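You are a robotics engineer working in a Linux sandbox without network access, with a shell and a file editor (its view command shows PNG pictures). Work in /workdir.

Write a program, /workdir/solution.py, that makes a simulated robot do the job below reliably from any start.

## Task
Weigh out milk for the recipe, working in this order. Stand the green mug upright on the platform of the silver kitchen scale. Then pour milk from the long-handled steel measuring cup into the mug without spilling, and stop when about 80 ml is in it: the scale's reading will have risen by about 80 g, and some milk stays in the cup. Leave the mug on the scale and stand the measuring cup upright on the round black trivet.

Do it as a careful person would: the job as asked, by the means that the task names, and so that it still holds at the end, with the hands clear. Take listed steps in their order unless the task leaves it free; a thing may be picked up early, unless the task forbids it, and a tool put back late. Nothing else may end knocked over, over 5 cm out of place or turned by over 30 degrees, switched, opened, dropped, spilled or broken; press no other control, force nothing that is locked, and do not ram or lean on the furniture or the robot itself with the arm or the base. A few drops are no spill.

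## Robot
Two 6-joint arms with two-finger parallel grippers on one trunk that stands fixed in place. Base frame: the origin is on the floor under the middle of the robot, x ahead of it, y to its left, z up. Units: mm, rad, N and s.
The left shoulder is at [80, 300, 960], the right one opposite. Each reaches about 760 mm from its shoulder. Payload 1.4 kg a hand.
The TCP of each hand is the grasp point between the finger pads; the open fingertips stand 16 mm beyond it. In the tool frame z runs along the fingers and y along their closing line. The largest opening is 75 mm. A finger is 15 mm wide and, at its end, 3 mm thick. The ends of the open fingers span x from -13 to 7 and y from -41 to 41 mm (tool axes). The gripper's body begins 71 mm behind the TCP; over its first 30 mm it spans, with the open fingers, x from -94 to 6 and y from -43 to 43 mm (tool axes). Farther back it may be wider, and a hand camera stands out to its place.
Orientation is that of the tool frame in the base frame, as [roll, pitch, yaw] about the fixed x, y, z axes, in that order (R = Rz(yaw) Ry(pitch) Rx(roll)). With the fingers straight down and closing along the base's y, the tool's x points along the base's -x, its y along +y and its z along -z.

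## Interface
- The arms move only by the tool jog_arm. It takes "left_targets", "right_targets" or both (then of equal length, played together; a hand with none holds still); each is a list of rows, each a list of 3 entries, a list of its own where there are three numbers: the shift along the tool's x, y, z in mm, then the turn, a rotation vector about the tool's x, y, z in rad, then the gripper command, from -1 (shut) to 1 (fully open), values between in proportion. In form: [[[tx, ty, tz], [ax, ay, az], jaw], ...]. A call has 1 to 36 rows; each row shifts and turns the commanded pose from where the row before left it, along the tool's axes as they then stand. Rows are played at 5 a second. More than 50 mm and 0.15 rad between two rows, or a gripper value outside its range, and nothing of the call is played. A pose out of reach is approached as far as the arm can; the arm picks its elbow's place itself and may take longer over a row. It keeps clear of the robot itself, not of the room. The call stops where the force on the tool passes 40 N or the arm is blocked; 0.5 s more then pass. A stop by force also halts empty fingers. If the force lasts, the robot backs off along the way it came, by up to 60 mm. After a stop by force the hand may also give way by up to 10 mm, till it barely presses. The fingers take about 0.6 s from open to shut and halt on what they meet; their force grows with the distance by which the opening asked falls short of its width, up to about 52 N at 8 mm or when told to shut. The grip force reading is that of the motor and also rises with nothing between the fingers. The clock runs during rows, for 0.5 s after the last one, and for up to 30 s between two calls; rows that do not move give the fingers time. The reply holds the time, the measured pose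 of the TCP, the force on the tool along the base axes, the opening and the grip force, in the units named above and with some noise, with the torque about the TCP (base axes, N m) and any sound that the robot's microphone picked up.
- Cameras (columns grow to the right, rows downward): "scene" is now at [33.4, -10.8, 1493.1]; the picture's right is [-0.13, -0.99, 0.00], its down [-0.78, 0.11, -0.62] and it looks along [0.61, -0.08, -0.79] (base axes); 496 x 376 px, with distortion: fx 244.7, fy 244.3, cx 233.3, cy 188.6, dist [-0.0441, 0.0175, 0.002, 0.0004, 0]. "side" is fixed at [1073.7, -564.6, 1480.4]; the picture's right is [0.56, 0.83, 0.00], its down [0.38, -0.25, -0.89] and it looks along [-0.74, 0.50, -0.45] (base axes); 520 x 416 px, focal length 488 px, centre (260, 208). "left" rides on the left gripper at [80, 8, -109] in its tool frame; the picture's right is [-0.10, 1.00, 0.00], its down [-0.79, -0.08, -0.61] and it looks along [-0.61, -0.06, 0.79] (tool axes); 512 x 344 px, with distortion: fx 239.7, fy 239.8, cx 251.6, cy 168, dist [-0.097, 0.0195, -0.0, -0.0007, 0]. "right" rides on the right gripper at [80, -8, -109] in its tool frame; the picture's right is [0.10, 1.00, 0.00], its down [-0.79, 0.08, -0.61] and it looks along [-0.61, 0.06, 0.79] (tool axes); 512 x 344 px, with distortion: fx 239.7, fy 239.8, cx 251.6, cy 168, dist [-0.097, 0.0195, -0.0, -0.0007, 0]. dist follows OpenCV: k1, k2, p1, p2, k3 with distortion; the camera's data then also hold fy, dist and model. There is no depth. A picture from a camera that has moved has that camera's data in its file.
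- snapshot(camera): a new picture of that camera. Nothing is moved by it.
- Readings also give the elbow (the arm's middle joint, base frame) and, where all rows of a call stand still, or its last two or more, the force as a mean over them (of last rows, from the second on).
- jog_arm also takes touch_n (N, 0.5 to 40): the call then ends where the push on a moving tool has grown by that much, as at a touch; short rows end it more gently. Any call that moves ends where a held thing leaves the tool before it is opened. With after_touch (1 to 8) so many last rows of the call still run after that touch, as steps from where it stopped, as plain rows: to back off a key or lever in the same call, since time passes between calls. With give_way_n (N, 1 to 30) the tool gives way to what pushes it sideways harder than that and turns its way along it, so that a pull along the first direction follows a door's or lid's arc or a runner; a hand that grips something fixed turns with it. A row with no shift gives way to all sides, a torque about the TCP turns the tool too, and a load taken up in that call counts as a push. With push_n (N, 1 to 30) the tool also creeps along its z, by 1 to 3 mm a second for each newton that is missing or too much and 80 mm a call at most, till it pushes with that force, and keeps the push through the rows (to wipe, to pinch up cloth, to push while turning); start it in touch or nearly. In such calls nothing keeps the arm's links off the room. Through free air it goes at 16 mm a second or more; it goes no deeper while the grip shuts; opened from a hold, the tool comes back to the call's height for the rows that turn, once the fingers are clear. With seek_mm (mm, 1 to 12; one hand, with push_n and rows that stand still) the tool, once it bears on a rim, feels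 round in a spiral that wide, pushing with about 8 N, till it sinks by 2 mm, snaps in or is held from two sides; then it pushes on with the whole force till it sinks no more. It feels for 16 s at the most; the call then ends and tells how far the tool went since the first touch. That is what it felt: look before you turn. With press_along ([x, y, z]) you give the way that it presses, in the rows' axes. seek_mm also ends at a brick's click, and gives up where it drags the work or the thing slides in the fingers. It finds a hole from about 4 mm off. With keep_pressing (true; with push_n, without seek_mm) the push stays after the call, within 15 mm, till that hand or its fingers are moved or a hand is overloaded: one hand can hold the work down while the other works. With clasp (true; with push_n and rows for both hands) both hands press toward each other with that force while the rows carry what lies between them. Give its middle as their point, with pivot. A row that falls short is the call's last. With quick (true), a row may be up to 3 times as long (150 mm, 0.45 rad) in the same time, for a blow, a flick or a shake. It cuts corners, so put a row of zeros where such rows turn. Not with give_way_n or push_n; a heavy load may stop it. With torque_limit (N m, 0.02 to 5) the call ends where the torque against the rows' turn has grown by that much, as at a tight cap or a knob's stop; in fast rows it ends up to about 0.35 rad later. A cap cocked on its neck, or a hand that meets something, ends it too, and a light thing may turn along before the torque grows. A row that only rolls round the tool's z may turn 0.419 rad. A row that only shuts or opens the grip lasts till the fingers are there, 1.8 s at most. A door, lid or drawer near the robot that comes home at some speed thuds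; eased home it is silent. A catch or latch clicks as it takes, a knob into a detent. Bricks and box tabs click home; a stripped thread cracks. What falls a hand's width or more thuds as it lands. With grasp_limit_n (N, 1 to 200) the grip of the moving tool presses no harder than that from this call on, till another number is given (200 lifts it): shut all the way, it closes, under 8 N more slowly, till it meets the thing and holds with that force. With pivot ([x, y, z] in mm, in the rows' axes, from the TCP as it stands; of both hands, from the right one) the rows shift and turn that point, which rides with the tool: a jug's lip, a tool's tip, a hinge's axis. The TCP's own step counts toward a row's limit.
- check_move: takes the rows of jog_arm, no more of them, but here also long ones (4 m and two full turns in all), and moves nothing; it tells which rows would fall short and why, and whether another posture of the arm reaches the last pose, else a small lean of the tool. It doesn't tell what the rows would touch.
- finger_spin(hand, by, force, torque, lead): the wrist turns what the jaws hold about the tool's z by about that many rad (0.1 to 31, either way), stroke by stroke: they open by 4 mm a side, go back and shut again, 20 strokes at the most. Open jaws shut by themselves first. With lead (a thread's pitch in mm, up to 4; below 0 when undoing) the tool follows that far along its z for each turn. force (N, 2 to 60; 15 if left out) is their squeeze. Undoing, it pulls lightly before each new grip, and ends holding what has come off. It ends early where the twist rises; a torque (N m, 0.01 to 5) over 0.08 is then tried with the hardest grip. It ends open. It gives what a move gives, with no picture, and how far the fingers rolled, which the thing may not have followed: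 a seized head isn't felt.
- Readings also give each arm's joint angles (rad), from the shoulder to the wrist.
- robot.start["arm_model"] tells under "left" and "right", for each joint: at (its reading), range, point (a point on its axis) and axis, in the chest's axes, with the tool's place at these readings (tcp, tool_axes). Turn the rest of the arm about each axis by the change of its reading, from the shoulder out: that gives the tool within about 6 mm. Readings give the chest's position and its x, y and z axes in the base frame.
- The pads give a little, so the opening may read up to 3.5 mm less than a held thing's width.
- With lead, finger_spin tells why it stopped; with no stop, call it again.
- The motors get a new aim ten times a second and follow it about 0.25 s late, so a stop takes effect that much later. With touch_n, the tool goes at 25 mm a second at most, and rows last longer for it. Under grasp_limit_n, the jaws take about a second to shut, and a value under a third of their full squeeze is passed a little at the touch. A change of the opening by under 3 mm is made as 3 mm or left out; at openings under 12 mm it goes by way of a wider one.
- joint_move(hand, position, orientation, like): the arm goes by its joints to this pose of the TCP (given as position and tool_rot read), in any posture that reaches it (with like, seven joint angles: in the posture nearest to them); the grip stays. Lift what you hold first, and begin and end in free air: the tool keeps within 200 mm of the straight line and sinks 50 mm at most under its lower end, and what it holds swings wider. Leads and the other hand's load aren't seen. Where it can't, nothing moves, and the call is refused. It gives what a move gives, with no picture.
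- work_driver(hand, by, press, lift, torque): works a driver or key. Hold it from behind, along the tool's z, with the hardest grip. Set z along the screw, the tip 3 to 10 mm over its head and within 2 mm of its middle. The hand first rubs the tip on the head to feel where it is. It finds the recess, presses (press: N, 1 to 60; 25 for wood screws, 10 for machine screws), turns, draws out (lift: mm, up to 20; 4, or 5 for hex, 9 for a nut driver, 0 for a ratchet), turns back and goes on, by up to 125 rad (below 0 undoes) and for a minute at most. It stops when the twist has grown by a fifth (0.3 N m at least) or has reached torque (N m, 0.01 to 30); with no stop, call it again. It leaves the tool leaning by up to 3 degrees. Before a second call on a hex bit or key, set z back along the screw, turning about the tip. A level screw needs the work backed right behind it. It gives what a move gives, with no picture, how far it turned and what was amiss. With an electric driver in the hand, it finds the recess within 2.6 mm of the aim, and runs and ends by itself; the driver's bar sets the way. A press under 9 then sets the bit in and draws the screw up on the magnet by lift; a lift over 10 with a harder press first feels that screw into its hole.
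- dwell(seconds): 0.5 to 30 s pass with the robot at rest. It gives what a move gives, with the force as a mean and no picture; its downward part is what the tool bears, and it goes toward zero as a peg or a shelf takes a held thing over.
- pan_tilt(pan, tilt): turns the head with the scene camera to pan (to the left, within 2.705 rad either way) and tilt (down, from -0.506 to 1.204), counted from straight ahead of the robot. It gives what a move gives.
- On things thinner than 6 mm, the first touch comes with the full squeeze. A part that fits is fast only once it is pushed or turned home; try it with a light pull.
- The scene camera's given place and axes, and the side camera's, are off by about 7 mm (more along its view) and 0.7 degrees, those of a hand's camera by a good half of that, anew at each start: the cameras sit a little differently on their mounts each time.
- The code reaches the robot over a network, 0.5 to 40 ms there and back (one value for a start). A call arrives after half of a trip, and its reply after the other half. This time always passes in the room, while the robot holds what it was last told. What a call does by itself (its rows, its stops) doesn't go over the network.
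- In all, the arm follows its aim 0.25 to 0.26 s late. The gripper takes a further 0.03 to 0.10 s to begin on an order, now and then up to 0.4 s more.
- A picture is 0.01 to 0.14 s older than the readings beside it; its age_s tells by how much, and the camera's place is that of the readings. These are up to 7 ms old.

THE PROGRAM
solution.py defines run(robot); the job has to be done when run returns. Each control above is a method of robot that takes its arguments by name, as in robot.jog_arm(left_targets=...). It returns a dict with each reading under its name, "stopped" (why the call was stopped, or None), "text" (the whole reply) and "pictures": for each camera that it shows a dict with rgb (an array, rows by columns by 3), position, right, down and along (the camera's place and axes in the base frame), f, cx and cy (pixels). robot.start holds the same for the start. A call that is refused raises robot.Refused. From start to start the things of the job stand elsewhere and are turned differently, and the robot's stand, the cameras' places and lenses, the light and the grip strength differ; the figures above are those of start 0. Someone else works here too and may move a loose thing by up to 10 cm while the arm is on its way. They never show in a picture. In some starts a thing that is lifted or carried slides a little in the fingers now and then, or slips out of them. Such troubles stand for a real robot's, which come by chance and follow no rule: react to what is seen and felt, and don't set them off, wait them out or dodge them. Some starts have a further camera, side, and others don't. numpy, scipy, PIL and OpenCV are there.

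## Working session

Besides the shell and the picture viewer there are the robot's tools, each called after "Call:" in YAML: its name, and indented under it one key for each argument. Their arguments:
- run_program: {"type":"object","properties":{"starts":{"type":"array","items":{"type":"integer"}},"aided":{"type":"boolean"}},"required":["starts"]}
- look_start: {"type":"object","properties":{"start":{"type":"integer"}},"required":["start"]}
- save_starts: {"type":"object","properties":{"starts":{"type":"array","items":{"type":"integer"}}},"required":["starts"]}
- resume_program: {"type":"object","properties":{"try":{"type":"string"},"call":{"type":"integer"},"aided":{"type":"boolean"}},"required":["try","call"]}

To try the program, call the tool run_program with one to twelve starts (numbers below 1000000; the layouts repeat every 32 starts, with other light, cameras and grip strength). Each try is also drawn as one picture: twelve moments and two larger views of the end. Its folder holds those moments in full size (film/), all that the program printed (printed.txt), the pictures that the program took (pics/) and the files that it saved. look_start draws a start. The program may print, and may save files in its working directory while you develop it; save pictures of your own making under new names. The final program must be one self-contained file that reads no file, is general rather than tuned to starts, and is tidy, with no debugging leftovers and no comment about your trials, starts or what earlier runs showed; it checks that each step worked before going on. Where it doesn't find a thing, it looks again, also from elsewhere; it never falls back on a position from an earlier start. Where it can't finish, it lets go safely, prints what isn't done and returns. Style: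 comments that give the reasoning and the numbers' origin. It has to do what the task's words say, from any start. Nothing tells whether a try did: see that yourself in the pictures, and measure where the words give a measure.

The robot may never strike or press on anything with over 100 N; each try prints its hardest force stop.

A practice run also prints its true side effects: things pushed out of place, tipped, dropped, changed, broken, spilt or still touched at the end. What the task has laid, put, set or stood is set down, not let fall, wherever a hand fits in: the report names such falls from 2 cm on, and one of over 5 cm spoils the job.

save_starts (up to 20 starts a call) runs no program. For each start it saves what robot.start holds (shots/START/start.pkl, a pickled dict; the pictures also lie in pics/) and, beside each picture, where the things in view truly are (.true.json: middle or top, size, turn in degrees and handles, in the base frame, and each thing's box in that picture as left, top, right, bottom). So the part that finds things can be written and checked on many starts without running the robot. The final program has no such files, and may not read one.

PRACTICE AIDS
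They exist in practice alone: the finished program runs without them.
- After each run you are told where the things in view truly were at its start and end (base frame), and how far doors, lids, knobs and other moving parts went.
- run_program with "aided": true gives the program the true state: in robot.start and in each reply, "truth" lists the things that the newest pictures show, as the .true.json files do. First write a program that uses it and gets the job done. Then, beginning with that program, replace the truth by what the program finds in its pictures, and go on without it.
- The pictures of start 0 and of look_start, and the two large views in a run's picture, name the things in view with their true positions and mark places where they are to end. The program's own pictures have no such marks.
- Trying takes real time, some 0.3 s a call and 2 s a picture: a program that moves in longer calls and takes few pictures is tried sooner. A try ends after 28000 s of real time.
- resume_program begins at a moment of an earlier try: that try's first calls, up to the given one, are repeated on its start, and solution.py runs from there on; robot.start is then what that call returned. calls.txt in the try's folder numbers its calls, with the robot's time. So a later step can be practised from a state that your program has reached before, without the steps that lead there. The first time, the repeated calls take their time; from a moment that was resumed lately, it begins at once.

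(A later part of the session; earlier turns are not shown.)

```bash
cd /workdir && cat src/p3_find.py src/p3b_read.py
```

```text
COUNTER = 900.0
MUG_RADIUS, MUG_HEIGHT = 39.0, 95.0
CUP_RADIUS, CUP_HEIGHT = 38.5, 51.0
CUP_FOOT, TAPER = 36.0, 0.02
SCALE_HALF, SCALE_TOP = np.array([110.0, 85.0]), 918.0


def shade(view):
    return np.sqrt(view.grey) / 0.6


def greenness(view):
    colours = view.rgb / np.median(view.rgb[::4, ::4] / (view.grey[::4, ::4, None] + 1.0), (0, 1))
    red, green, blue = np.moveaxis(np.float32(colours), -1, 0)
    return (green - (red + blue) / 2) * 110 / np.median(view.grey)


def fit_mug(view, base, reach, rise, lean=np.eye(3), loose=False):
    """The middle of the mug's base, by the edges of its green wall and white mouth; if `loose`, also its lean."""
    green, light = greenness(view) / 5, shade(view)
    for _ in range(2):
        eye = (view.place - base) @ lean
        edge = np.degrees(np.arccos(min(0.95, MUG_RADIUS / np.hypot(*eye[:2]))))
        near, far, sides = (heading(bearing(eye) + angles) @ lean.T for angles in (
            np.linspace(-0.8, 0.8, 20) * edge, np.linspace(100, 260, 20), np.repeat([-edge, edge], 16)))
        up = lean @ UP
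        levels = np.tile(np.linspace(10, MUG_HEIGHT - 6, 16), 2)[:, None] * up
        outlines = [Outline(green, MUG_RADIUS * sides + levels, sides, up),
                    Outline(green, (MUG_RADIUS - 1) * near + MUG_HEIGHT * up, up, np.cross(up, near)),
                    Outline(green, (MUG_RADIUS - 2) * near, -up, np.cross(up, near))]
        if eye[2] > MUG_HEIGHT + 15:
            outlines.append(Outline(light, (MUG_RADIUS - 1) * far + MUG_HEIGHT * up, far, np.cross(up, far)))
        base, more, quality = fit_outlines(view, outlines, base, reach, rise, step=max(2.0, max(reach, rise) / 10),
                                           hinges=(0, 1) if loose else ())
        lean, reach, rise = more @ lean, min(reach, 4), min(rise, 4)
    return base, lean, quality


def fit_standing_mug(view, base, lean, reach):
    """The mug standing upright or, as with one side up on the scale, leaning by about 17 degrees."""
    upright = lean[2, 2] > 0.99
    fit = fit_mug(view, base, reach, min(reach, 24), lean, loose=not upright)
    if upright and quality_of(fit) < 0.66:
        leans = [turn(0.3 * way) for way in ring(1.0, 8)]
        other = max((fit_mug(view, base + 56 * UP - 47 * lean[:, 2], reach, min(reach, 24), lean, loose=True)
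                     for lean in leans), key=quality_of)
        if other[1][2, 2] < 0.98 and quality_of(other) > quality_of(fit) + 0.1:
            return other
    return fit


def fit_cup(view, guess, reach, rise):
    circle = ring(CUP_RADIUS)
    return fit_outlines(view, [Outline(shade(view), circle + CUP_HEIGHT * UP, circle)], guess, reach, rise)


def fit_held_cup(view, base, lean, reach):
    """The middle of the cup's base, seen from below: by its dark outline, two sides and the base's far half."""
    dark, up, eye = -shade(view), lean @ UP, (view.place - base) @ lean
    edge = np.degrees(np.arccos(CUP_FOOT / np.hypot(*eye[:2])))
    circle, sides = (heading(bearing(eye) + angles) @ lean.T for angles in (
        np.linspace(edge + 5, 355 - edge, 32), np.repeat([-edge, edge], 14)))
    levels = np.tile(np.linspace(5, 42, 14), 2)[:, None]
    outlines = [Outline(dark, (CUP_FOOT - 0.7) * circle, circle - up, np.cross(up, circle)),
                Outline(dark, (CUP_FOOT + TAPER * levels) * sides + levels * up, sides, up)]
    return fit_outlines(view, outlines, base, reach, reach, step=min(3.0, reach / 4), blurs=(2.0, 1.4, 1.0))


def rounded_box(half, radius, step=7.0):
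    points, outward = [], []
    for side in range(4):
        normal, along = heading(90.0 * side), heading(90.0 * side + 90)
        out, wide = half[side % 2], half[1 - side % 2] - radius
        for normals, places in ((np.tile(normal, (len(span(wide, step)), 1)), span(wide, step)),
                                (heading(90.0 * side + np.array([22.0, 45.0, 68.0])), np.full(3, wide))):
            points.append((out - radius) * normal + places[:, None] * along + radius * normals)
            outward.append(normals)
    return np.vstack(points), np.vstack(outward)


TRIVET_RADIUS, TRIVET_TOP = 90.0, 918.0
BEARINGS = np.arange(-180.0, 180.0, 5)
WORKTOP = grid(np.arange(300.0, 790.0, 6), np.arange(-650.0, 560.0, 6), [COUNTER])


def near(point, reach):
    return at_height(point, COUNTER) + grid(span(reach, 6), span(reach, 6), [0.0])


def mean_over(view, image, places, spots):
    """For each place, the image's mean over these spots about it; unseen spots count as the image's median."""
    at = view.project(places[:, None] + spots)
    seen = sample(view.free, at)
    return np.mean(sample(np.float32(image), at) * seen + np.median(image) * (1 - seen), -1)


def quality_of(fit):
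    return fit[-1]


def peaks(places, scores, count=4, spacing=50.0):
    found = []
    while len(found) < count and np.isfinite(scores.max()):
        found.append(places[scores.argmax()])
        scores = np.where(np.linalg.norm(places - found[-1], axis=1) < spacing, -np.inf, scores)
    return found


def find_mug(view, places=WORKTOP):
    green = np.clip(greenness(view) / 20, 0, 1)
    toward = unit((view.place - places) * [1, 1, 0])
    frames = np.stack([toward, np.cross(UP, toward), np.broadcast_to(UP, toward.shape)], 1)
    levels = np.array([20.0, 50.0, 80.0])[:, None, None] * UP
    wall = (MUG_RADIUS * heading(span(50, 25)) + levels).reshape(-1, 3)
    around = np.vstack([(ring(54, 4)[1::2] + levels).reshape(-1, 3), ring(20, 4) + MUG_HEIGHT * UP, [[56, 0, 0]]])
    scores = mean_over(view, green, places, wall @ frames) - mean_over(view, green, places, around @ frames)
    return max((fit_mug(view, place, 10, 0) for place in peaks(places, scores, 2)), key=quality_of)


def mug_handle(view, base):
    """For each of BEARINGS, how much green outside the mug's wall a handle that points there would cover."""
    green = np.clip(greenness(view) / 15, 0, 1) - 0.35
    body = np.zeros(green.shape, np.float32)
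    hull = cv2.convexHull(np.int32(view.project(mug_points(base, 2.0)).round()))
    cv2.fillConvexPoly(body, hull, 1.0)
    arc = np.radians(span(75, 10))
    loops = base + heading(BEARINGS)[:, None] * (38 + 34 * np.cos(arc))[:, None] + (52 + 30 * np.sin(arc))[:, None] * UP
    return sample(green * (1 - body) * view.free, view.project(loops)).sum(1)


def mug_points(base, margin=0.0):
    circle = ring(MUG_RADIUS + margin, 24)
    return base + np.vstack([circle - margin * UP, circle + (MUG_HEIGHT + margin) * UP])


def find_trivet(view, places=WORKTOP):
    light = np.log(view.grey + 10)
    top = (TRIVET_TOP - COUNTER) * UP
    inside = np.max([mean_over(view, light, places, part + top) for part in ring(70, 20).reshape(4, 5, 3)], 0)
    around = np.array([mean_over(view, light, places, part) for part in ring(108, 24).reshape(6, 4, 3)])
    scores = np.sort(around, 0)[1:4].mean(0) - inside
    circle = ring(TRIVET_RADIUS)
    outline = Outline(-shade(view), circle + top * np.where(circle[:, :1] > 0, 0.9, 0.4), circle)
    fits = [fit_outlines(view, [outline], place, 15, 0, blurs=(2.0, 1.2)) for place in peaks(places, scores, 4, 90)]
    place, _, quality = max(fits, key=quality_of)
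    return place + top, quality


def find_cup(view, places=WORKTOP):
    light = np.log(view.grey + 30)
    top = CUP_HEIGHT * UP
    inside = np.vstack([ring(10, 3), ring(24, 9)]) + top
    scores = mean_over(view, light, places, inside) - mean_over(view, light, places, ring(50, 16) + top)
    fits = []
    for place in peaks(places, scores, 6):
        base, _, rim = fit_cup(view, place, 9, 0)
        handle, ridge = cup_handle(view, base)
        fits.append((base, handle, rim * ridge))
    return max(fits, key=quality_of)


DISPLAY, DISPLAY_HALF = np.array([-86.0, 0.0, 0.0]), np.array([12.0, 30.0])
BUTTON, BUTTON_RADIUS = np.array([-86.0, -55.0, 1.0]), 9.0


def fit_scale(view, middle, yaw, reach, rise):
    axes, light, circle = turn(UP * np.radians(yaw)).T, shade(view) * 1.5, ring(BUTTON_RADIUS, 24)
    (edge, out), (frame, beside) = rounded_box(SCALE_HALF, 16), rounded_box(DISPLAY_HALF, 2, 6.0)
    outlines = [Outline(light, edge @ axes, out @ axes, either=True),
                Outline(light, (DISPLAY + frame) @ axes, beside @ axes, either=True),
                Outline(-light, (BUTTON + circle) @ axes, circle @ axes)]
    middle, more, quality = fit_outlines(view, outlines, middle, reach, rise, blurs=(2.0, 1.5, 1.0), hinges=(2,))
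    return middle, yaw + bearing(more[:, 0]), quality


def display_tint(view, middles, yaw=0.0):
    """How much greener the display's place is than the steel beside it."""
    green, axes = np.clip(greenness(view), -20, 20), turn(UP * np.radians(yaw)).T
    inside = grid([-7.0, 0.0, 7.0], [-25.0, -21.0, 21.0, 25.0], [0.0])
    beside = np.vstack([grid([22.0, 40.0], span(60, 20), [0.0]), grid([-6.0, 6.0], [-74.0, 45.0, 65.0], [0.0])])
    return (mean_over(view, green, middles, (DISPLAY + inside) @ axes)
            - mean_over(view, green, middles, (DISPLAY + beside) @ axes))


def find_scale(view, places=WORKTOP):
    light = np.log(view.grey + 10)
    grain = np.abs(cv2.GaussianBlur(light, (0, 0), 0.7) - cv2.medianBlur(light, 5))
    grain = np.log(cv2.GaussianBlur(grain, (0, 0), 1.5) + 0.003)
    places = places + (SCALE_TOP - COUNTER) * UP
    inside = grid(np.linspace(-55, 90, 5), span(64, 32), [0.0])
    around = np.array([mean_over(view, grain, places, side)
                       for side in np.array_split(rounded_box(SCALE_HALF + 8, 16, 30.0)[0], 4)])
    scores = np.sort(around, 0)[:2].mean(0) - mean_over(view, grain, places, inside)
    scores += np.clip(display_tint(view, places), 0, 10) / 20
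    middle, yaw, quality = fit_scale(view, places[scores.argmax()], 0.0, 15, 0)
    return middle, yaw, quality * np.clip(display_tint(view, middle[None], yaw)[0] / 5, 0, 1)


def cup_handle(view, base):
    """The bearing of the cup's handle: the spoke at the rim's height that stands out most from both its sides."""
    yaws = np.arange(-180.0, 180.0, 1.5)
    spokes = base + CUP_HEIGHT * UP + heading(yaws)[:, None] * np.arange(48.0, 122.0, 4)[:, None]
    left, middle, right = (sample(shade(view), view.project(spokes + side * heading(yaws + 90)[:, None]))
                           for side in (14, 0, -14))
    ridge = np.maximum(np.minimum(middle - left, middle - right), np.minimum(left - middle, right - middle))
    scores = np.tanh(ridge / 2).mean(1)
    return yaws[scores.argmax()], scores.max()


GLYPHS = {
    "0": [[(11, 25), (6, 23), (4.5, 13.5), (6, 4), (11, 2), (16, 4), (17.5, 13.5), (16, 23), (11, 25)]],
    "1": [[(4, 21), (11, 25), (12, 25), (12, 2)], [(4, 2), (19, 2)]],
    "2": [[(4, 20), (6, 24), (11, 25), (16, 24), (17, 19), (14, 14), (7, 8), (4, 2), (18, 2)]],
    "3": [[(4, 21), (7, 24), (11, 25), (16, 23), (17, 19), (14, 15), (10, 14), (15, 13), (18, 8), (16, 3), (11, 2), (6, 3), (4, 6)]],
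    "4": [[(15, 2), (15, 25), (13, 25), (3, 8), (20, 8)]],
    "5": [[(17, 25), (6, 25), (5, 14), (11, 16), (16, 14), (18, 9), (16, 4), (11, 2), (6, 3), (4, 6)]],
    "6": [[(17, 22), (12, 25), (7, 23), (4, 14), (6, 5), (11, 2), (16, 4), (18, 9), (16, 14), (11, 16), (5, 12)]],
    "7": [[(4, 25), (18, 25), (12, 14), (9, 2)]],
    "8": [[(11, 14), (6, 16), (5, 21), (8, 25), (14, 25), (17, 21), (16, 16), (11, 14), (5, 11), (4, 6), (8, 2), (14, 2), (18, 6), (17, 11), (11, 14)]],
    "9": [[(5, 5), (10, 2), (15, 4), (18, 13), (16, 22), (11, 25), (6, 23), (4, 18), (6, 13), (11, 11), (17, 15)]],
    "g": [[(18, 19), (18, -2), (16, -6), (11, -7), (6, -5)], [(17, 15), (11, 19), (6, 17), (4, 11), (6, 4), (11, 2), (17, 6)]],
}
CELL, DOT, STROKE = (22, 36), 0.52, 3.5


def glyph(sign, blur):
    fine = np.zeros((4 * CELL[1], 4 * CELL[0]), np.uint8)
    for stroke in GLYPHS[sign]:
        points = np.array(stroke) * [1, -1] + [0, 25 if sign == "g" else 31]
        cv2.polylines(fine, [np.int32(64 * points)], False, 255, int(4 * STROKE), cv2.LINE_AA, 4)
    coarse = cv2.resize(np.float32(fine), CELL, interpolation=cv2.INTER_AREA)
    return cv2.filter2D(coarse, -1, blur, borderType=cv2.BORDER_CONSTANT)


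def read_display(view, middle, yaw):
    """How well each number from 0 to 999 matches the display, as a mean correlation of its three digits."""
    down, right = np.meshgrid(span(42, 1), span(72, 1), indexing="ij")
    spots = DISPLAY - DOT * np.dstack([down, right, 0 * down])
    pixels = view.project(middle + spots @ turn(UP * np.radians(yaw)).T)
    ink = -cv2.remap((view.grey / 255) ** GAMMA, np.float32(pixels), None, cv2.INTER_CUBIC)
    around = pixels[30:55, 60:85] - pixels[42, 72]
    blur = np.exp(-0.5 * np.sum(around ** 2, -1) / SIGMA ** 2)
    match = {sign: cv2.matchTemplate(ink, glyph(sign, blur / blur.sum()), cv2.TM_CCOEFF_NORMED) for sign in GLYPHS}
    digits = np.array([cv2.dilate(match[str(digit)], np.ones((SLACK, SLACK))) for digit in range(10)])
    best, unit_at = digits.max(0), 7 * CELL[0] // 2
    text = match["g"][6:, unit_at:] + sum(best[:-6, k * CELL[0]:k * CELL[0] - unit_at] for k in range(3))
    row, column = np.unravel_index(text.argmax(), text.shape)
    hundreds, tens, ones = (digits[:, row, column + k * CELL[0]] for k in range(3))
    return (hundreds[:, None, None] + tens[:, None] + ones).ravel() / 3
GAMMA, SIGMA, SLACK = 1.5, 0.8, 3
```

```bash
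cd /workdir && cat src/p4_job.py; cat dev/rec.py
```

```text
DOSE = 80
GRIP_REACH, GRIP_SKEW = 74.0, 55.0
PLATFORM, PLATFORM_HALF = np.array([18.0, 0.0, 0.0]), np.array([70.0, 73.0])
MUG_SPOT = PLATFORM + [-8, -10, 0]
MUG_WEIGHT, CUP_WEIGHT = 3.0, 2.5
AIM_TILT, MOST_TILT = 10.0, 75.0


def wall_grip(base, lean, yaw, tilt, side):
    slope = np.radians(tilt)
    depth = np.interp(tilt, [30, 70], [16, 7])
    half = ((depth + 7 * np.sin(slope)) * np.tan(slope) + 7 * np.cos(slope) + 17) / 2
    out = (np.sqrt(35 ** 2 - half ** 2) + MUG_RADIUS) / 2
    offset = (MUG_HEIGHT - depth) * UP + (half - 17) * heading(yaw) + side * out * heading(yaw + 90)
    return base + lean @ offset, lean @ tool(yaw, tilt, 0)


def handle_grip(base, handle):
    return base + (CUP_HEIGHT - 1) * UP + GRIP_REACH * heading(handle), tool(handle + GRIP_SKEW, 90, 90)


class Job:
    def __init__(self, robot):
        self.robot = robot
        self.left, self.right = Arm(robot, "left"), Arm(robot, "right")
        self.scale, self.scale_yaw, self.cup = None, 0.0, None
        self.empty, self.poured, self.weighed = None, 0, False

    # Finding things

    def overview(self):
        view = View(self.robot.snapshot(camera="scene")["pictures"]["scene"])
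        fit = square_up(view, np.eye(3), np.zeros(3))
        if fit is not None and np.linalg.norm(fit[0]) < 0.04:
            view.swing(turn(fit[0]), view.place)
        keep("scene", view)
        return view

    def overviews(self):
        for pan, tilt in ((0.0, 0.8), (0.3, 0.7), (-0.3, 0.7)):
            self.robot.pan_tilt(pan=pan, tilt=tilt)
            yield self.overview()
        for arm in (self.right, self.left):
            yield arm.look()

    def on_scale(self, offset):
        return self.scale + turn(UP * np.radians(self.scale_yaw)) @ offset

    def over_scale(self, point, middle, half):
        offset = (point - self.on_scale(middle)) @ turn(UP * np.radians(self.scale_yaw))
        return bool(np.all(np.abs(offset[:2]) <= half))

    def support(self, point):
        if self.over_scale(point, np.zeros(3), SCALE_HALF):
            return SCALE_TOP
        return TRIVET_TOP if apart(point, self.trivet) < TRIVET_RADIUS else COUNTER

    def stood(self, view, base, fit):
        """A thing was sought as if on the counter; if that line of sight meets the scale or the trivet, it is there."""
        higher = view.on_level(view.project(base + 40 * UP), SCALE_TOP + 40)[0] - 40 * UP
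        return fit(view, higher, 9, 0)[0] if self.support(higher) > COUNTER else base

    def seek_scale(self, view):
        fits = [find_scale(view)]
        if self.scale is not None:
            fits.append(fit_scale(view, self.scale, self.scale_yaw, 12, 0))
        middle, yaw, quality = max(fits, key=quality_of)
        dbg("  scale", middle, "%.1f" % yaw, ["%.2f" % f[2] for f in fits])
        if quality > 0.48:
            self.scale, self.scale_yaw = middle, yaw
        return quality > 0.48

    def seek_trivet(self, view):
        middle, quality = find_trivet(view)
        dbg("  trivet", middle, "%.2f" % quality)
        if quality > 0.55:
            self.trivet = middle
        return quality > 0.55

    def seek_cup(self, view):
        searches = [] if self.cup is None else [(near(self.cup, 36), 0.3), (near(self.cup, 130), 0.45)]
        for places, least in searches + [(WORKTOP, 0.65)]:
            base, _, quality = find_cup(view, places)
            dbg("  cup", base, _, "%.2f" % quality)
            if quality > least:
                self.cup = self.stood(view, base, fit_cup)
                self.cup_handle = cup_handle(view, self.cup)[0]
                return True
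        return False

    def survey(self):
        missing = {"scale": self.seek_scale, "trivet": self.seek_trivet, "measuring cup": self.seek_cup, "mug": None}
        for view in self.overviews():
            mug, _, quality = find_mug(view)
            rest = copy.deepcopy(view)
            if quality > 0.45:
                rest.hide(mug_points(mug), 2)
            for name, seek in list(missing.items()):
                if name in ("measuring cup", "mug") and missing.keys() & {"scale", "trivet"}:
                    continue
                if name == "mug" and quality > 0.45:
                    self.mug, self.mug_lean = self.stood(view, mug, fit_mug), np.eye(3)
                    self.mug_handle = mug_handle(view, self.mug)
                    dbg("  mug", self.mug, "%.2f" % quality)
                    del missing[name]
                elif seek and seek(rest):
                    del missing[name]
            if not missing:
                return
        raise Trouble("cannot see the " + ", the ".join(missing))

    def look(self, arm):
        return arm.look(avoid=[self.trivet + ring(TRIVET_RADIUS + 10)])

    def sight_scale(self, arm, reach):
        view = self.look(arm)
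        view.hide(mug_points(self.mug, 12), 2)
        found, _, quality = fit_scale(view, self.scale, self.scale_yaw, reach, min(reach, 18))
        keep("scale", view, found=found)
        dbg("scale", arm.name[0], found - self.scale, "%.2f" % quality)
        if quality < 0.55:
            raise Trouble("the scale is not where it was")
        arm.learn(shift=self.scale - found)

    def sight_mug(self, arm, reach):
        view = self.look(arm)
        base, lean, quality = fit_standing_mug(view, self.mug, self.mug_lean, reach)
        keep("mug", view, found=base, lean=lean)
        dbg("mug", arm.name[0], base - self.mug, "lean %.0f %.2f" % (np.degrees(np.arccos(min(1, lean[2, 2]))), quality))
        if quality < 0.55:
            raise Trouble("the mug is not where it was")
        handle = mug_handle(view, base)
        if lean[2, 2] > 0.99:
            arm.learn(shift=(self.support(base) - base[2]) * UP)
            base = at_height(base, self.support(base))
        self.mug, self.mug_lean = base, lean
        return handle

    def sight_cup(self, reach):
        view = self.look(self.left)
        base, _, quality = fit_cup(view, self.cup, reach, min(reach, 21))
        keep("cup", view, found=base)
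        dbg("cup", base - self.cup, "%.2f" % quality)
        if quality < 0.55:
            raise Trouble("the measuring cup is not where it was")
        self.left.learn(shift=(self.cup[2] - base[2]) * UP)
        self.cup = at_height(base, self.cup[2])

    def watch_mug(self, arm, reach, square=True):
        """A picture from this hand, with the camera's place set right by the mug that it shows."""
        view = self.look(arm) if square else arm.look(False)
        base, _, quality = fit_mug(view, self.mug, reach, reach)
        dbg("watch", arm.name[0], base - self.mug, "%.2f" % quality) if square or quality < 0.6 else None
        keep("watch", view, found=base) if square or quality < 0.6 else None
        if quality < 0.5:
            raise Trouble("the mug is not where it was")
        view.place += self.mug - base
        return view, self.mug - base

    # Getting in and out

    def park(self, arm):
        side = 1 if arm is self.left else -1
        arm.swing(np.array([280, 420 * side, 1150.0]), tool(15 * side, 40, 0))

    def unfold(self):
        for arm in (self.left, self.right):
            place = arm.pose()[0]
            if place[2] < 1000:
                arm.shift([-25, 0, 45])
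                arm.line(at_height(place, 1040) - [30, 0, 0], tool(0, 25, 0))
            self.park(arm)

    def withdraw(self, arm):
        arm.rise(1090 - arm.pose()[0][2])
        self.park(arm)

    def grasp(self, arm, base, weight, widths, source=None):
        """Note what the shut fingers hold: where its base lies in the hand, and where it came from."""
        if not widths[0] < arm.gap < widths[1]:
            raise Trouble("the %s hand has no proper hold" % arm.name)
        place, axes = arm.pose(arm.goal)
        arm.held, arm.source = axes.T @ (base - place), arm.goal if source is None else source
        arm.load = weight, arm.held

    def release(self, arm):
        place, axes = arm.pose()
        held, arm.held = arm.held, None
        if axes[2, 1] > 0.7:
            self.cup = place + axes @ held
            arm.grip(26, rows=5)
            arm.shift(-45 * heading(bearing(axes[:, 2]) + 90 - GRIP_SKEW), pace=8)
        else:
            arm.grip(42, rows=4)
            arm.shift(40 * UP - 8 * unit(axes[:, 2] * [1, 1, 0]), pace=8)

    def let_go(self):
        for arm in (self.left, self.right):
            if arm.held is not None and arm.gap > 1.0:
                place, axes = arm.pose(arm.source)
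                height = max(arm.pose()[0][2], place[2] + 35)
                arm.shift(15 * UP, pace=8)
                arm.line(at_height(place, height), axes, pace=10)
                arm.set_down(place, axes)
                self.release(arm)
            elif arm.gap > 1.0 and arm.jaw < -0.9:
                arm.grip(36, rows=4)
            arm.held, arm.load = None, NO_LOAD
            self.withdraw(arm)

    # The mug

    def plan_mug(self, arm, handle, spot):
        def least_tilt(base, lean, yaw):
            above = base + 45 * UP + 8 * heading(yaw)
            return next((tilt for tilt in range(34, 72, 3) if all(
                arm.solve(*wall_grip(above, lean, yaw, tilt, side)) is not None for side in (-1, 1))), 99)

        place, axes = handle_grip(self.cup, self.cup_handle)
        fin = np.array([[-7, 0, 16], [-23, 0, -9], [-43, 0, -28], [-68, 0, -40], [-94, 0, -47], [-94, 0, -75]])
        busy = np.vstack([place + fin @ axes.T, self.cup + np.outer([105, 126], heading(self.cup_handle))])
        takes = {yaw: least_tilt(self.mug, self.mug_lean, yaw) for yaw in arm.natural(self.mug) + span(45, 15)}
        puts = {yaw: least_tilt(spot, np.eye(3), yaw) for yaw in arm.natural(spot) + span(30, 15)}

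        def cost(pair):
            take, put = pair
            room = min(apart(spot + 77 * heading(handle + put - take), point) for point in busy)
            swerve = abs(take - arm.natural(self.mug)) + abs(put - arm.natural(spot))
            return max(takes[take], puts[put], 40) + 0.1 * swerve + max(0, 40 - room)

        take, put = min(itertools.product(takes, puts), key=cost)
        dbg("plan", arm.name, "handle %.0f take %.0f put %.0f final %.0f" % (handle, take, put, wrap(handle + put - take)), takes[take], puts[put], "%.0f" % cost((take, put)))
        if max(takes[take], puts[put]) == 99:
            raise Trouble("the mug is out of reach")
        return take, put, max(takes[take], puts[put], 40), -1 if wrap(handle - take) > 0 else 1

    def peer(self, arm, point, back, up, swerve=0.0, **options):
        yaw = arm.natural(point) + swerve
        place = point - back * heading(yaw) + up * UP
        tilt = next((tilt for tilt in range(25, 70, 5) if arm.solve(place, tool(yaw, tilt, 0)) is not None), 70)
        arm.swing(place, tool(yaw, tilt, 0), **options)

    def mug_in_hand(self, arm, lean):
        view, (place, axes) = arm.look(False), arm.pose()
        base, _, quality = fit_mug(view, place + axes @ arm.held, 24, 24, axes @ lean, loose=True)
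        keep("held", view, found=base, lean=_)
        dbg("held", arm.gap, base - place - axes @ arm.held, "%.0f %.2f" % (np.degrees(np.arccos(_[2, 2])), quality))
        if arm.gap < 1.5:
            raise Trouble("the mug has slipped out")
        if quality > 0.55:
            arm.held = axes.T @ (base - place)

    def move_mug(self):
        spot = self.on_scale(MUG_SPOT)
        arm = min((self.left, self.right), key=lambda a: max(apart(a.points[0], p) for p in (self.mug, spot)))
        self.peer(arm, self.scale, 175, 170, gap=48)
        self.sight_scale(arm, 30)
        at_scale = arm.error.copy()
        self.peer(arm, self.mug, 110, 170)
        handle = BEARINGS[np.argmax(self.mug_handle + self.sight_mug(arm, 35))]
        take, put, tilt, side = self.plan_mug(arm, handle, spot)
        for back, up in ((65, 14), (8, 34)):
            place, axes = wall_grip(self.mug, self.mug_lean, take, tilt, side)
            arm.line(place - back * axes[:, 2] + up * self.mug_lean[:, 2], axes, pace=15)
            self.sight_mug(arm, 12)
        place, axes = wall_grip(self.mug, self.mug_lean, take, tilt, side)
        arm.line(place + 30 * self.mug_lean[:, 2] - 5 * heading(take), axes, pace=6)
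        arm.settle()
        arm.line(place, axes, pace=6)
        arm.settle()
        dbg("at mug", arm.pose()[0] - place)
        if arm.lag() > 8:
            raise Trouble("the fingers have met the mug's rim")
        arm.grip(0, rows=5)
        dbg("gap", arm.gap)
        self.grasp(arm, self.mug, MUG_WEIGHT, (2.5, 18))
        lean = axes.T @ self.mug_lean
        axes = tool(take, tilt, 0)
        arm.line(at_height(self.mug, SCALE_TOP + 24) - axes @ arm.held, axes, pace=10, pivot=arm.held)
        self.mug_in_hand(arm, lean)
        low = SCALE_TOP + 12 - (arm.pose()[0] + axes @ arm.held)[2]
        if low > 0:
            arm.rise(low + 6)
        arm.error = at_scale
        axes = tool(put, tilt, 0)
        arm.line(spot + 22 * UP - axes @ arm.held, axes, pace=15)
        self.mug_in_hand(arm, lean)
        arm.line(spot + 18 * UP - axes @ arm.held, pace=8)
        arm.set_down(spot - axes @ arm.held, axes)
        self.release(arm)
        self.withdraw(arm)

    # The measuring cup

    def take_cup(self):
        arm = self.left
        yaw = arm.natural(self.mug) - 25
        axes = tool(yaw, 70, 90)
        arm.swing(self.mug + 175 * UP - 75 * heading(yaw) - 10 * axes[:, 0], axes, gap=36)
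        arm.learn(shift=self.watch_mug(arm, 35)[1])
        at_mug = arm.error.copy()
        yaw = self.cup_handle + GRIP_SKEW
        for back, up, pitch, aside, reach in ((70, 85, 30, 25, 33), (60, 45, 20, 15, 12), (55, 30, 15, 10, 9)):
            place, axes = handle_grip(self.cup, self.cup_handle)
            arm.line(place - back * axes[:, 2] + up * UP + aside * axes[:, 0], tool(yaw, 90 - pitch, 90))
            self.sight_cup(reach)
        place, axes = handle_grip(self.cup, self.cup_handle)
        nosed = turn(np.radians(3) * axes[:, 2]) @ tool(yaw, 82, 90)
        for back in (48, 0):
            arm.line(place - back * axes[:, 2] + 3 * UP, nosed, pace=6)
            arm.settle(1.5)
            dbg("at cup", arm.pose()[0] - place + back * axes[:, 2])
        keep("at", arm.look(False))
        arm.grip(14, rows=4)
        held = axes.T @ (self.cup - place)
        arm.load = 0.4 * CUP_WEIGHT, held
        arm.line(place + 12 * UP, axes, least=8, pace=6, gap=0)
        dbg("shut", arm.gap, arm.pose()[0] - place)
        self.grasp(arm, self.cup + 12 * UP, CUP_WEIGHT, (0.8, 6), arm.reach(place, axes, arm.goal))
        arm.line(at_height(place, SCALE_TOP + MUG_HEIGHT + CUP_HEIGHT + 50), axes, pace=10)
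        dbg("lift", arm.gap, arm.pose()[0] - arm.pose(arm.goal)[0])
        self.at_cup, arm.error = arm.error, at_mug

    def tip(self, angle, high, pace=6.0):
        arm = self.left
        yaw = arm.natural(self.mug) - 35
        level, way = tool(yaw, 90, 90), heading(yaw + 110)
        heel = arm.held + CUP_FOOT * level.T @ way
        axes = turn(np.cross(UP, way) * np.radians(angle)) @ level
        width = CUP_HEIGHT * np.sin(np.radians(max(angle, 25)))
        arm.load = CUP_WEIGHT - self.poured / 100, arm.held
        arm.line(self.mug + (3 - width / 2) * way + (MUG_HEIGHT + high) * UP - axes @ heel, axes, pace=pace, pivot=heel,
                 least=3)
        self.way = yaw + 110

    def to_display(self):
        place, axes = self.on_scale(np.array([-162.0, -79, 48])), tool(self.scale_yaw + 40, 50, 105)
        self.right.swing(place + [-40, -50, 40], axes, gap=0)
        self.sight_scale(self.right, 24)
        self.right.line(place, axes)
        self.sight_scale(self.right, 9)

    def from_display(self):
        self.right.shift([-40, -50, 30])
        self.park(self.right)

    def weigh(self, view=None):
        for _ in range(3):
            scores = read_display(view or self.right.look(False), self.scale, self.scale_yaw)
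            keep("lcd", self.right.mount(self.right.picture), scale=self.scale, yaw=self.scale_yaw, angle=scores.argmax())
            dbg("read", scores.argmax(), "%.3f %.3f" % (scores.max(), scores.max() - np.sort(scores)[-2]))
            if scores.max() > 0.8:
                return int(scores.argmax())
            view = None
            self.robot.dwell(seconds=0.5)
        raise Trouble("the scale's display cannot be read")

    def spot_cup(self, view, reach):
        """How far the held cup lies from where the left arm's readings put it, and the line of sight to it."""
        place, axes = self.left.pose()
        for part in gripper_parts(self.left.gap):
            view.hide(place + part @ axes.T, 2)
        view.hide(mug_points(self.mug), 1)
        expected = place + axes @ self.left.held
        base, _, quality = fit_held_cup(view, expected, axes[:, [2, 0, 1]], reach)
        keep("spot", view, found=base, lean=axes[:, [2, 0, 1]], reach=reach, expected=expected, mug=self.mug, truth=truth(self.robot), way=self.way)
        dbg("spot", base - expected, "%.2f" % quality, true_heel(self))
        return (base - expected if quality > 0.4 else None), unit(base - view.place)

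    def aim(self, angle):
        arm = self.right
        sights = []
        self.from_display()
        axes = tool(60, 90, -90)
        arm.swing(self.mug + [-45, -190, 130], axes)
        self.watch_mug(arm, 30)
        arm.line(self.mug + [-40, -140, 85], axes)
        sights.append(self.spot_cup(self.watch_mug(arm, 30)[0], 18))
        arm.line(self.mug + [-45, -190, 130], axes)
        self.park(arm)
        self.to_display()
        view, shift = self.watch_mug(arm, 15)
        sights.append(self.spot_cup(view, 18))
        if any(miss is None for miss, _ in sights):
            raise Trouble("the measuring cup cannot be seen over the mug")
        weights = [np.eye(3) - 0.96 * np.outer(ray, ray) for _, ray in sights]
        self.left.error[6:] += np.linalg.solve(sum(weights), sum(w @ miss for w, (miss, _) in zip(weights, sights)))

    def pour(self):
        arm = self.left
        self.tip(0, 50, pace=12)
        self.look(arm)
        self.tip(AIM_TILT, 42)
        miss, _ = self.spot_cup(self.watch_mug(self.right, 15)[0], 33)
        if miss is None:
            raise Trouble("the measuring cup cannot be seen over the mug")
        arm.error[6:] += miss
        angle = AIM_TILT
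        for _ in range(4):
            self.tip(angle, 26)
            arm.settle()
            self.aim(angle)
            angle = self.trickle(angle)
            self.tip(angle - 10, 24)
            self.robot.dwell(seconds=2.0)
            self.poured = self.weigh() - self.empty
            dbg("poured", self.poured)
            angle = max(AIM_TILT, angle - 10)
            if self.poured >= DOSE - 4:
                self.weighed = True
                break
        self.tip(AIM_TILT, 26, pace=8)
        self.tip(0, 50, pace=8)

    def trickle(self, angle):
        arm, strayed = self.left, np.zeros(3)
        self.tip(angle, 21)
        while angle < MOST_TILT:
            view = self.watch_mug(self.right, 9, square=False)[0]
            self.poured = self.weigh(self.right.mount(self.right.picture)) - self.empty
            miss, ray = self.spot_cup(view, 12)
            if self.poured >= DOSE - 1 or miss is None:
                break
            across = miss - (miss @ ray) * ray
            strayed += 0.7 * across
            arm.error[6:] += 0.7 * across
            if np.linalg.norm(across) > 7 or np.linalg.norm(strayed) > 14:
                break
            angle += np.clip((DOSE - self.poured) / 4.0, 0.7, 3.0)
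            dbg("tip %.1f" % angle)
            self.tip(angle, np.interp(angle, [AIM_TILT, 25], [21, 14]))
        return angle

    def over_trivet(self, yaw, up):
        axes = tool(yaw, 90, 90)
        return self.trivet + up * UP - 15 * heading(yaw - GRIP_SKEW) - axes @ self.left.held, axes

    def plan_cup(self):
        arm = self.left
        for yaw in arm.natural(self.trivet) + np.arange(-10, 90, 5):
            place, axes = self.over_trivet(yaw, -15)
            away = place - 50 * heading(yaw + 90 - GRIP_SKEW)
            if all(arm.solve(point, axes, margin=0.06) is not None for point in (place, away, place + 160 * UP)):
                return yaw
        raise Trouble("the trivet is out of reach")

    def trivet_stays(self):
        view = self.right.look(False)
        place, axes = self.left.pose()
        for part in gripper_parts(self.left.gap) + [HAND]:
            view.hide(place + part @ axes.T, 6)
        view.hide(place + axes @ self.left.held + np.vstack([ring(45), ring(45) + CUP_HEIGHT * UP]), 4)
        middle, quality = find_trivet(view, near(self.trivet, 130))
        keep("trivet", view, found=middle, trivet=self.trivet)
        dbg("trivet", middle - self.trivet, "%.2f" % quality)
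        if quality < 0.3:
            raise Trouble("the trivet is not where it was")
        if apart(middle, self.trivet) < 25:
            return True
        self.trivet = middle
        return False

    def put_cup(self):
        arm = self.left
        arm.rise(10)
        arm.error = self.at_cup
        yaw = self.plan_cup()
        arm.line(*self.over_trivet(yaw, MUG_HEIGHT + 45), pace=15, pivot=arm.held)
        self.from_display()
        self.peer(self.right, self.trivet, 280, 150, swerve=25)
        self.look(self.right)
        for _ in range(4):
            arm.line(*self.over_trivet(yaw, 70), pace=12, pivot=arm.held)
            if self.trivet_stays():
                arm.line(*self.over_trivet(yaw, 30), pace=12)
                if self.trivet_stays():
                    break
                arm.rise(40)
            yaw = self.plan_cup()
        else:
            raise Trouble("the trivet does not stay in place")
        self.park(self.right)
        place, axes = arm.pose()
        base, _, quality = fit_cup(self.overview(), place + axes @ arm.held, 33, 0)
        dbg("cup in hand", base - place - axes @ arm.held, "%.2f" % quality, "yaw %.0f" % yaw)
        if quality > 0.5:
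            arm.error[6:] += base - place - axes @ arm.held
        arm.line(*self.over_trivet(yaw, 15), pace=8)
        arm.set_down(*self.over_trivet(yaw, 0))
        self.release(arm)
        self.withdraw(arm)

    # The order of work

    def left_to_do(self):
        on_platform = self.mug[2] > COUNTER and self.over_scale(self.mug, PLATFORM, PLATFORM_HALF - MUG_RADIUS)
        on_trivet = self.cup[2] > COUNTER and apart(self.cup, self.trivet) < TRIVET_RADIUS - CUP_RADIUS - 10
        return [task for task, done in (("mug", on_platform), ("milk", self.weighed), ("cup", on_trivet)) if not done]

    def step(self, task):
        if task == "mug":
            return self.move_mug()
        self.to_display()
        if self.empty is None:
            self.empty = self.weigh()
        self.take_cup()
        if task == "milk":
            self.pour()
        self.put_cup()


def run(robot):
    job = Job(robot)
    job.unfold()
    for _ in range(8):
        try:
            job.survey()
            tasks = job.left_to_do()
            dbg("TODO", tasks, robot.n)
            if not tasks:
                return
            job.step(tasks[0])
        except Trouble as trouble:
            print(trouble)
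            dbg("TROUBLE", trouble, robot.n)
            job.let_go()


import pickle as _pickle
np.set_printoptions(precision=1, suppress=True, linewidth=200)
_LOG = []; _JOB = []
def dbg(*a):
    open('dbg.txt', 'a').write(' '.join(str(x) for x in a) + '\n')
def keep(tag, view, **extra):
    _LOG.append(('view', tag, dict(view.__dict__, grey=None, free=view.free > 0.5), extra))
def _plain(d):
    return {k: v for k, v in d.items() if isinstance(v, (np.ndarray, float, int, str, np.floating)) or v is None or k in ('told', 'load', 'source', 'tip')}
def _state():
    if not _JOB or not hasattr(_JOB[0], 'right'): return None
    j = _JOB[0]; return _pickle.dumps((_plain(j.__dict__), _plain(j.left.__dict__), _plain(j.right.__dict__)))
_init = Job.__init__
def _spy(self, robot): _JOB[:] = [self]; _init(self, robot)
Job.__init__ = _spy
def truth(robot):
    t = {x['name']: x for x in robot.last.get('truth', [])[::-1]}; out = {}
    if 'mug' in t: m = t['mug']; out['mug'] = at_height(np.array(m['centre']) - 19 * heading(m['yaw']), m['foot_top_z'][0])
    if 'measuring cup' in t: out['cup'] = t['measuring cup']
    return out
def cup_truth(c, way):
    u = np.sin(np.radians(c['tilt'])) * heading(way) + np.cos(np.radians(c['tilt'])) * UP
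    h = heading(c['yaw']); h = unit(h - UP * (h @ u) / u[2]); return np.array(c['centre']) - 43.5 * h - 26 * u, np.c_[h, np.cross(u, h), u]
def true_heel(job):
    t = truth(job.robot)
    if 'cup' not in t or 'mug' not in t or not hasattr(job, 'way'): return ''
    B, R = cup_truth(t['cup'], job.way); w = heading(job.way); s = np.radians(t['cup']['tilt'])
    heel = B + 36 * (np.cos(s) * w - np.sin(s) * UP) - t['mug'] - 95 * UP
    r = np.array([w, np.cross(UP, w), UP]) @ heel; r[0] += 25.5 * np.sin(max(s, np.radians(25)))
    return 'TRUE tilt %d mid/lat/h %s' % (t['cup']['tilt'], r)
class _Rec:
    def __init__(s, robot): s._r = robot; s.start = robot.start; s.Refused = robot.Refused; s.n = 0; s.last = robot.start
    def __getattr__(s, name):
        f = getattr(s._r, name)
        def g(**k):
            r = f(**k); s.n += 1; _LOG.append(('call', name, k, {a: b for a, b in r.items() if a != 'pictures'}, _state())); s.last = r
            if r['stopped']: dbg('STOP', s.n, r['stopped'])
            if 'sound' in r['text'] or 'hear' in r['text']: dbg('SOUND', s.n, [l for l in r['text'].split('\n') if 'sound' in l or 'hear' in l])
            return r
        return g
def resumed(robot, blob, start0):
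    job = Job.__new__(Job); _JOB[:] = [job]; a, l, r = _pickle.loads(blob); job.__dict__.update(a); job.robot = robot
    now = robot.start; robot.start = dict(_pickle.loads(start0), **now)
    for name, d in (('left', l), ('right', r)):
        arm = Arm(robot, name); j, g = arm.joints, arm.gap; arm.__dict__.update(d); arm.joints, arm.gap = j, g; setattr(job, name, arm)
    return job
_run = run
def run(robot):
    try: _run(_Rec(robot))
    finally: _pickle.dump(_LOG, open('log.pkl', 'wb'))
```

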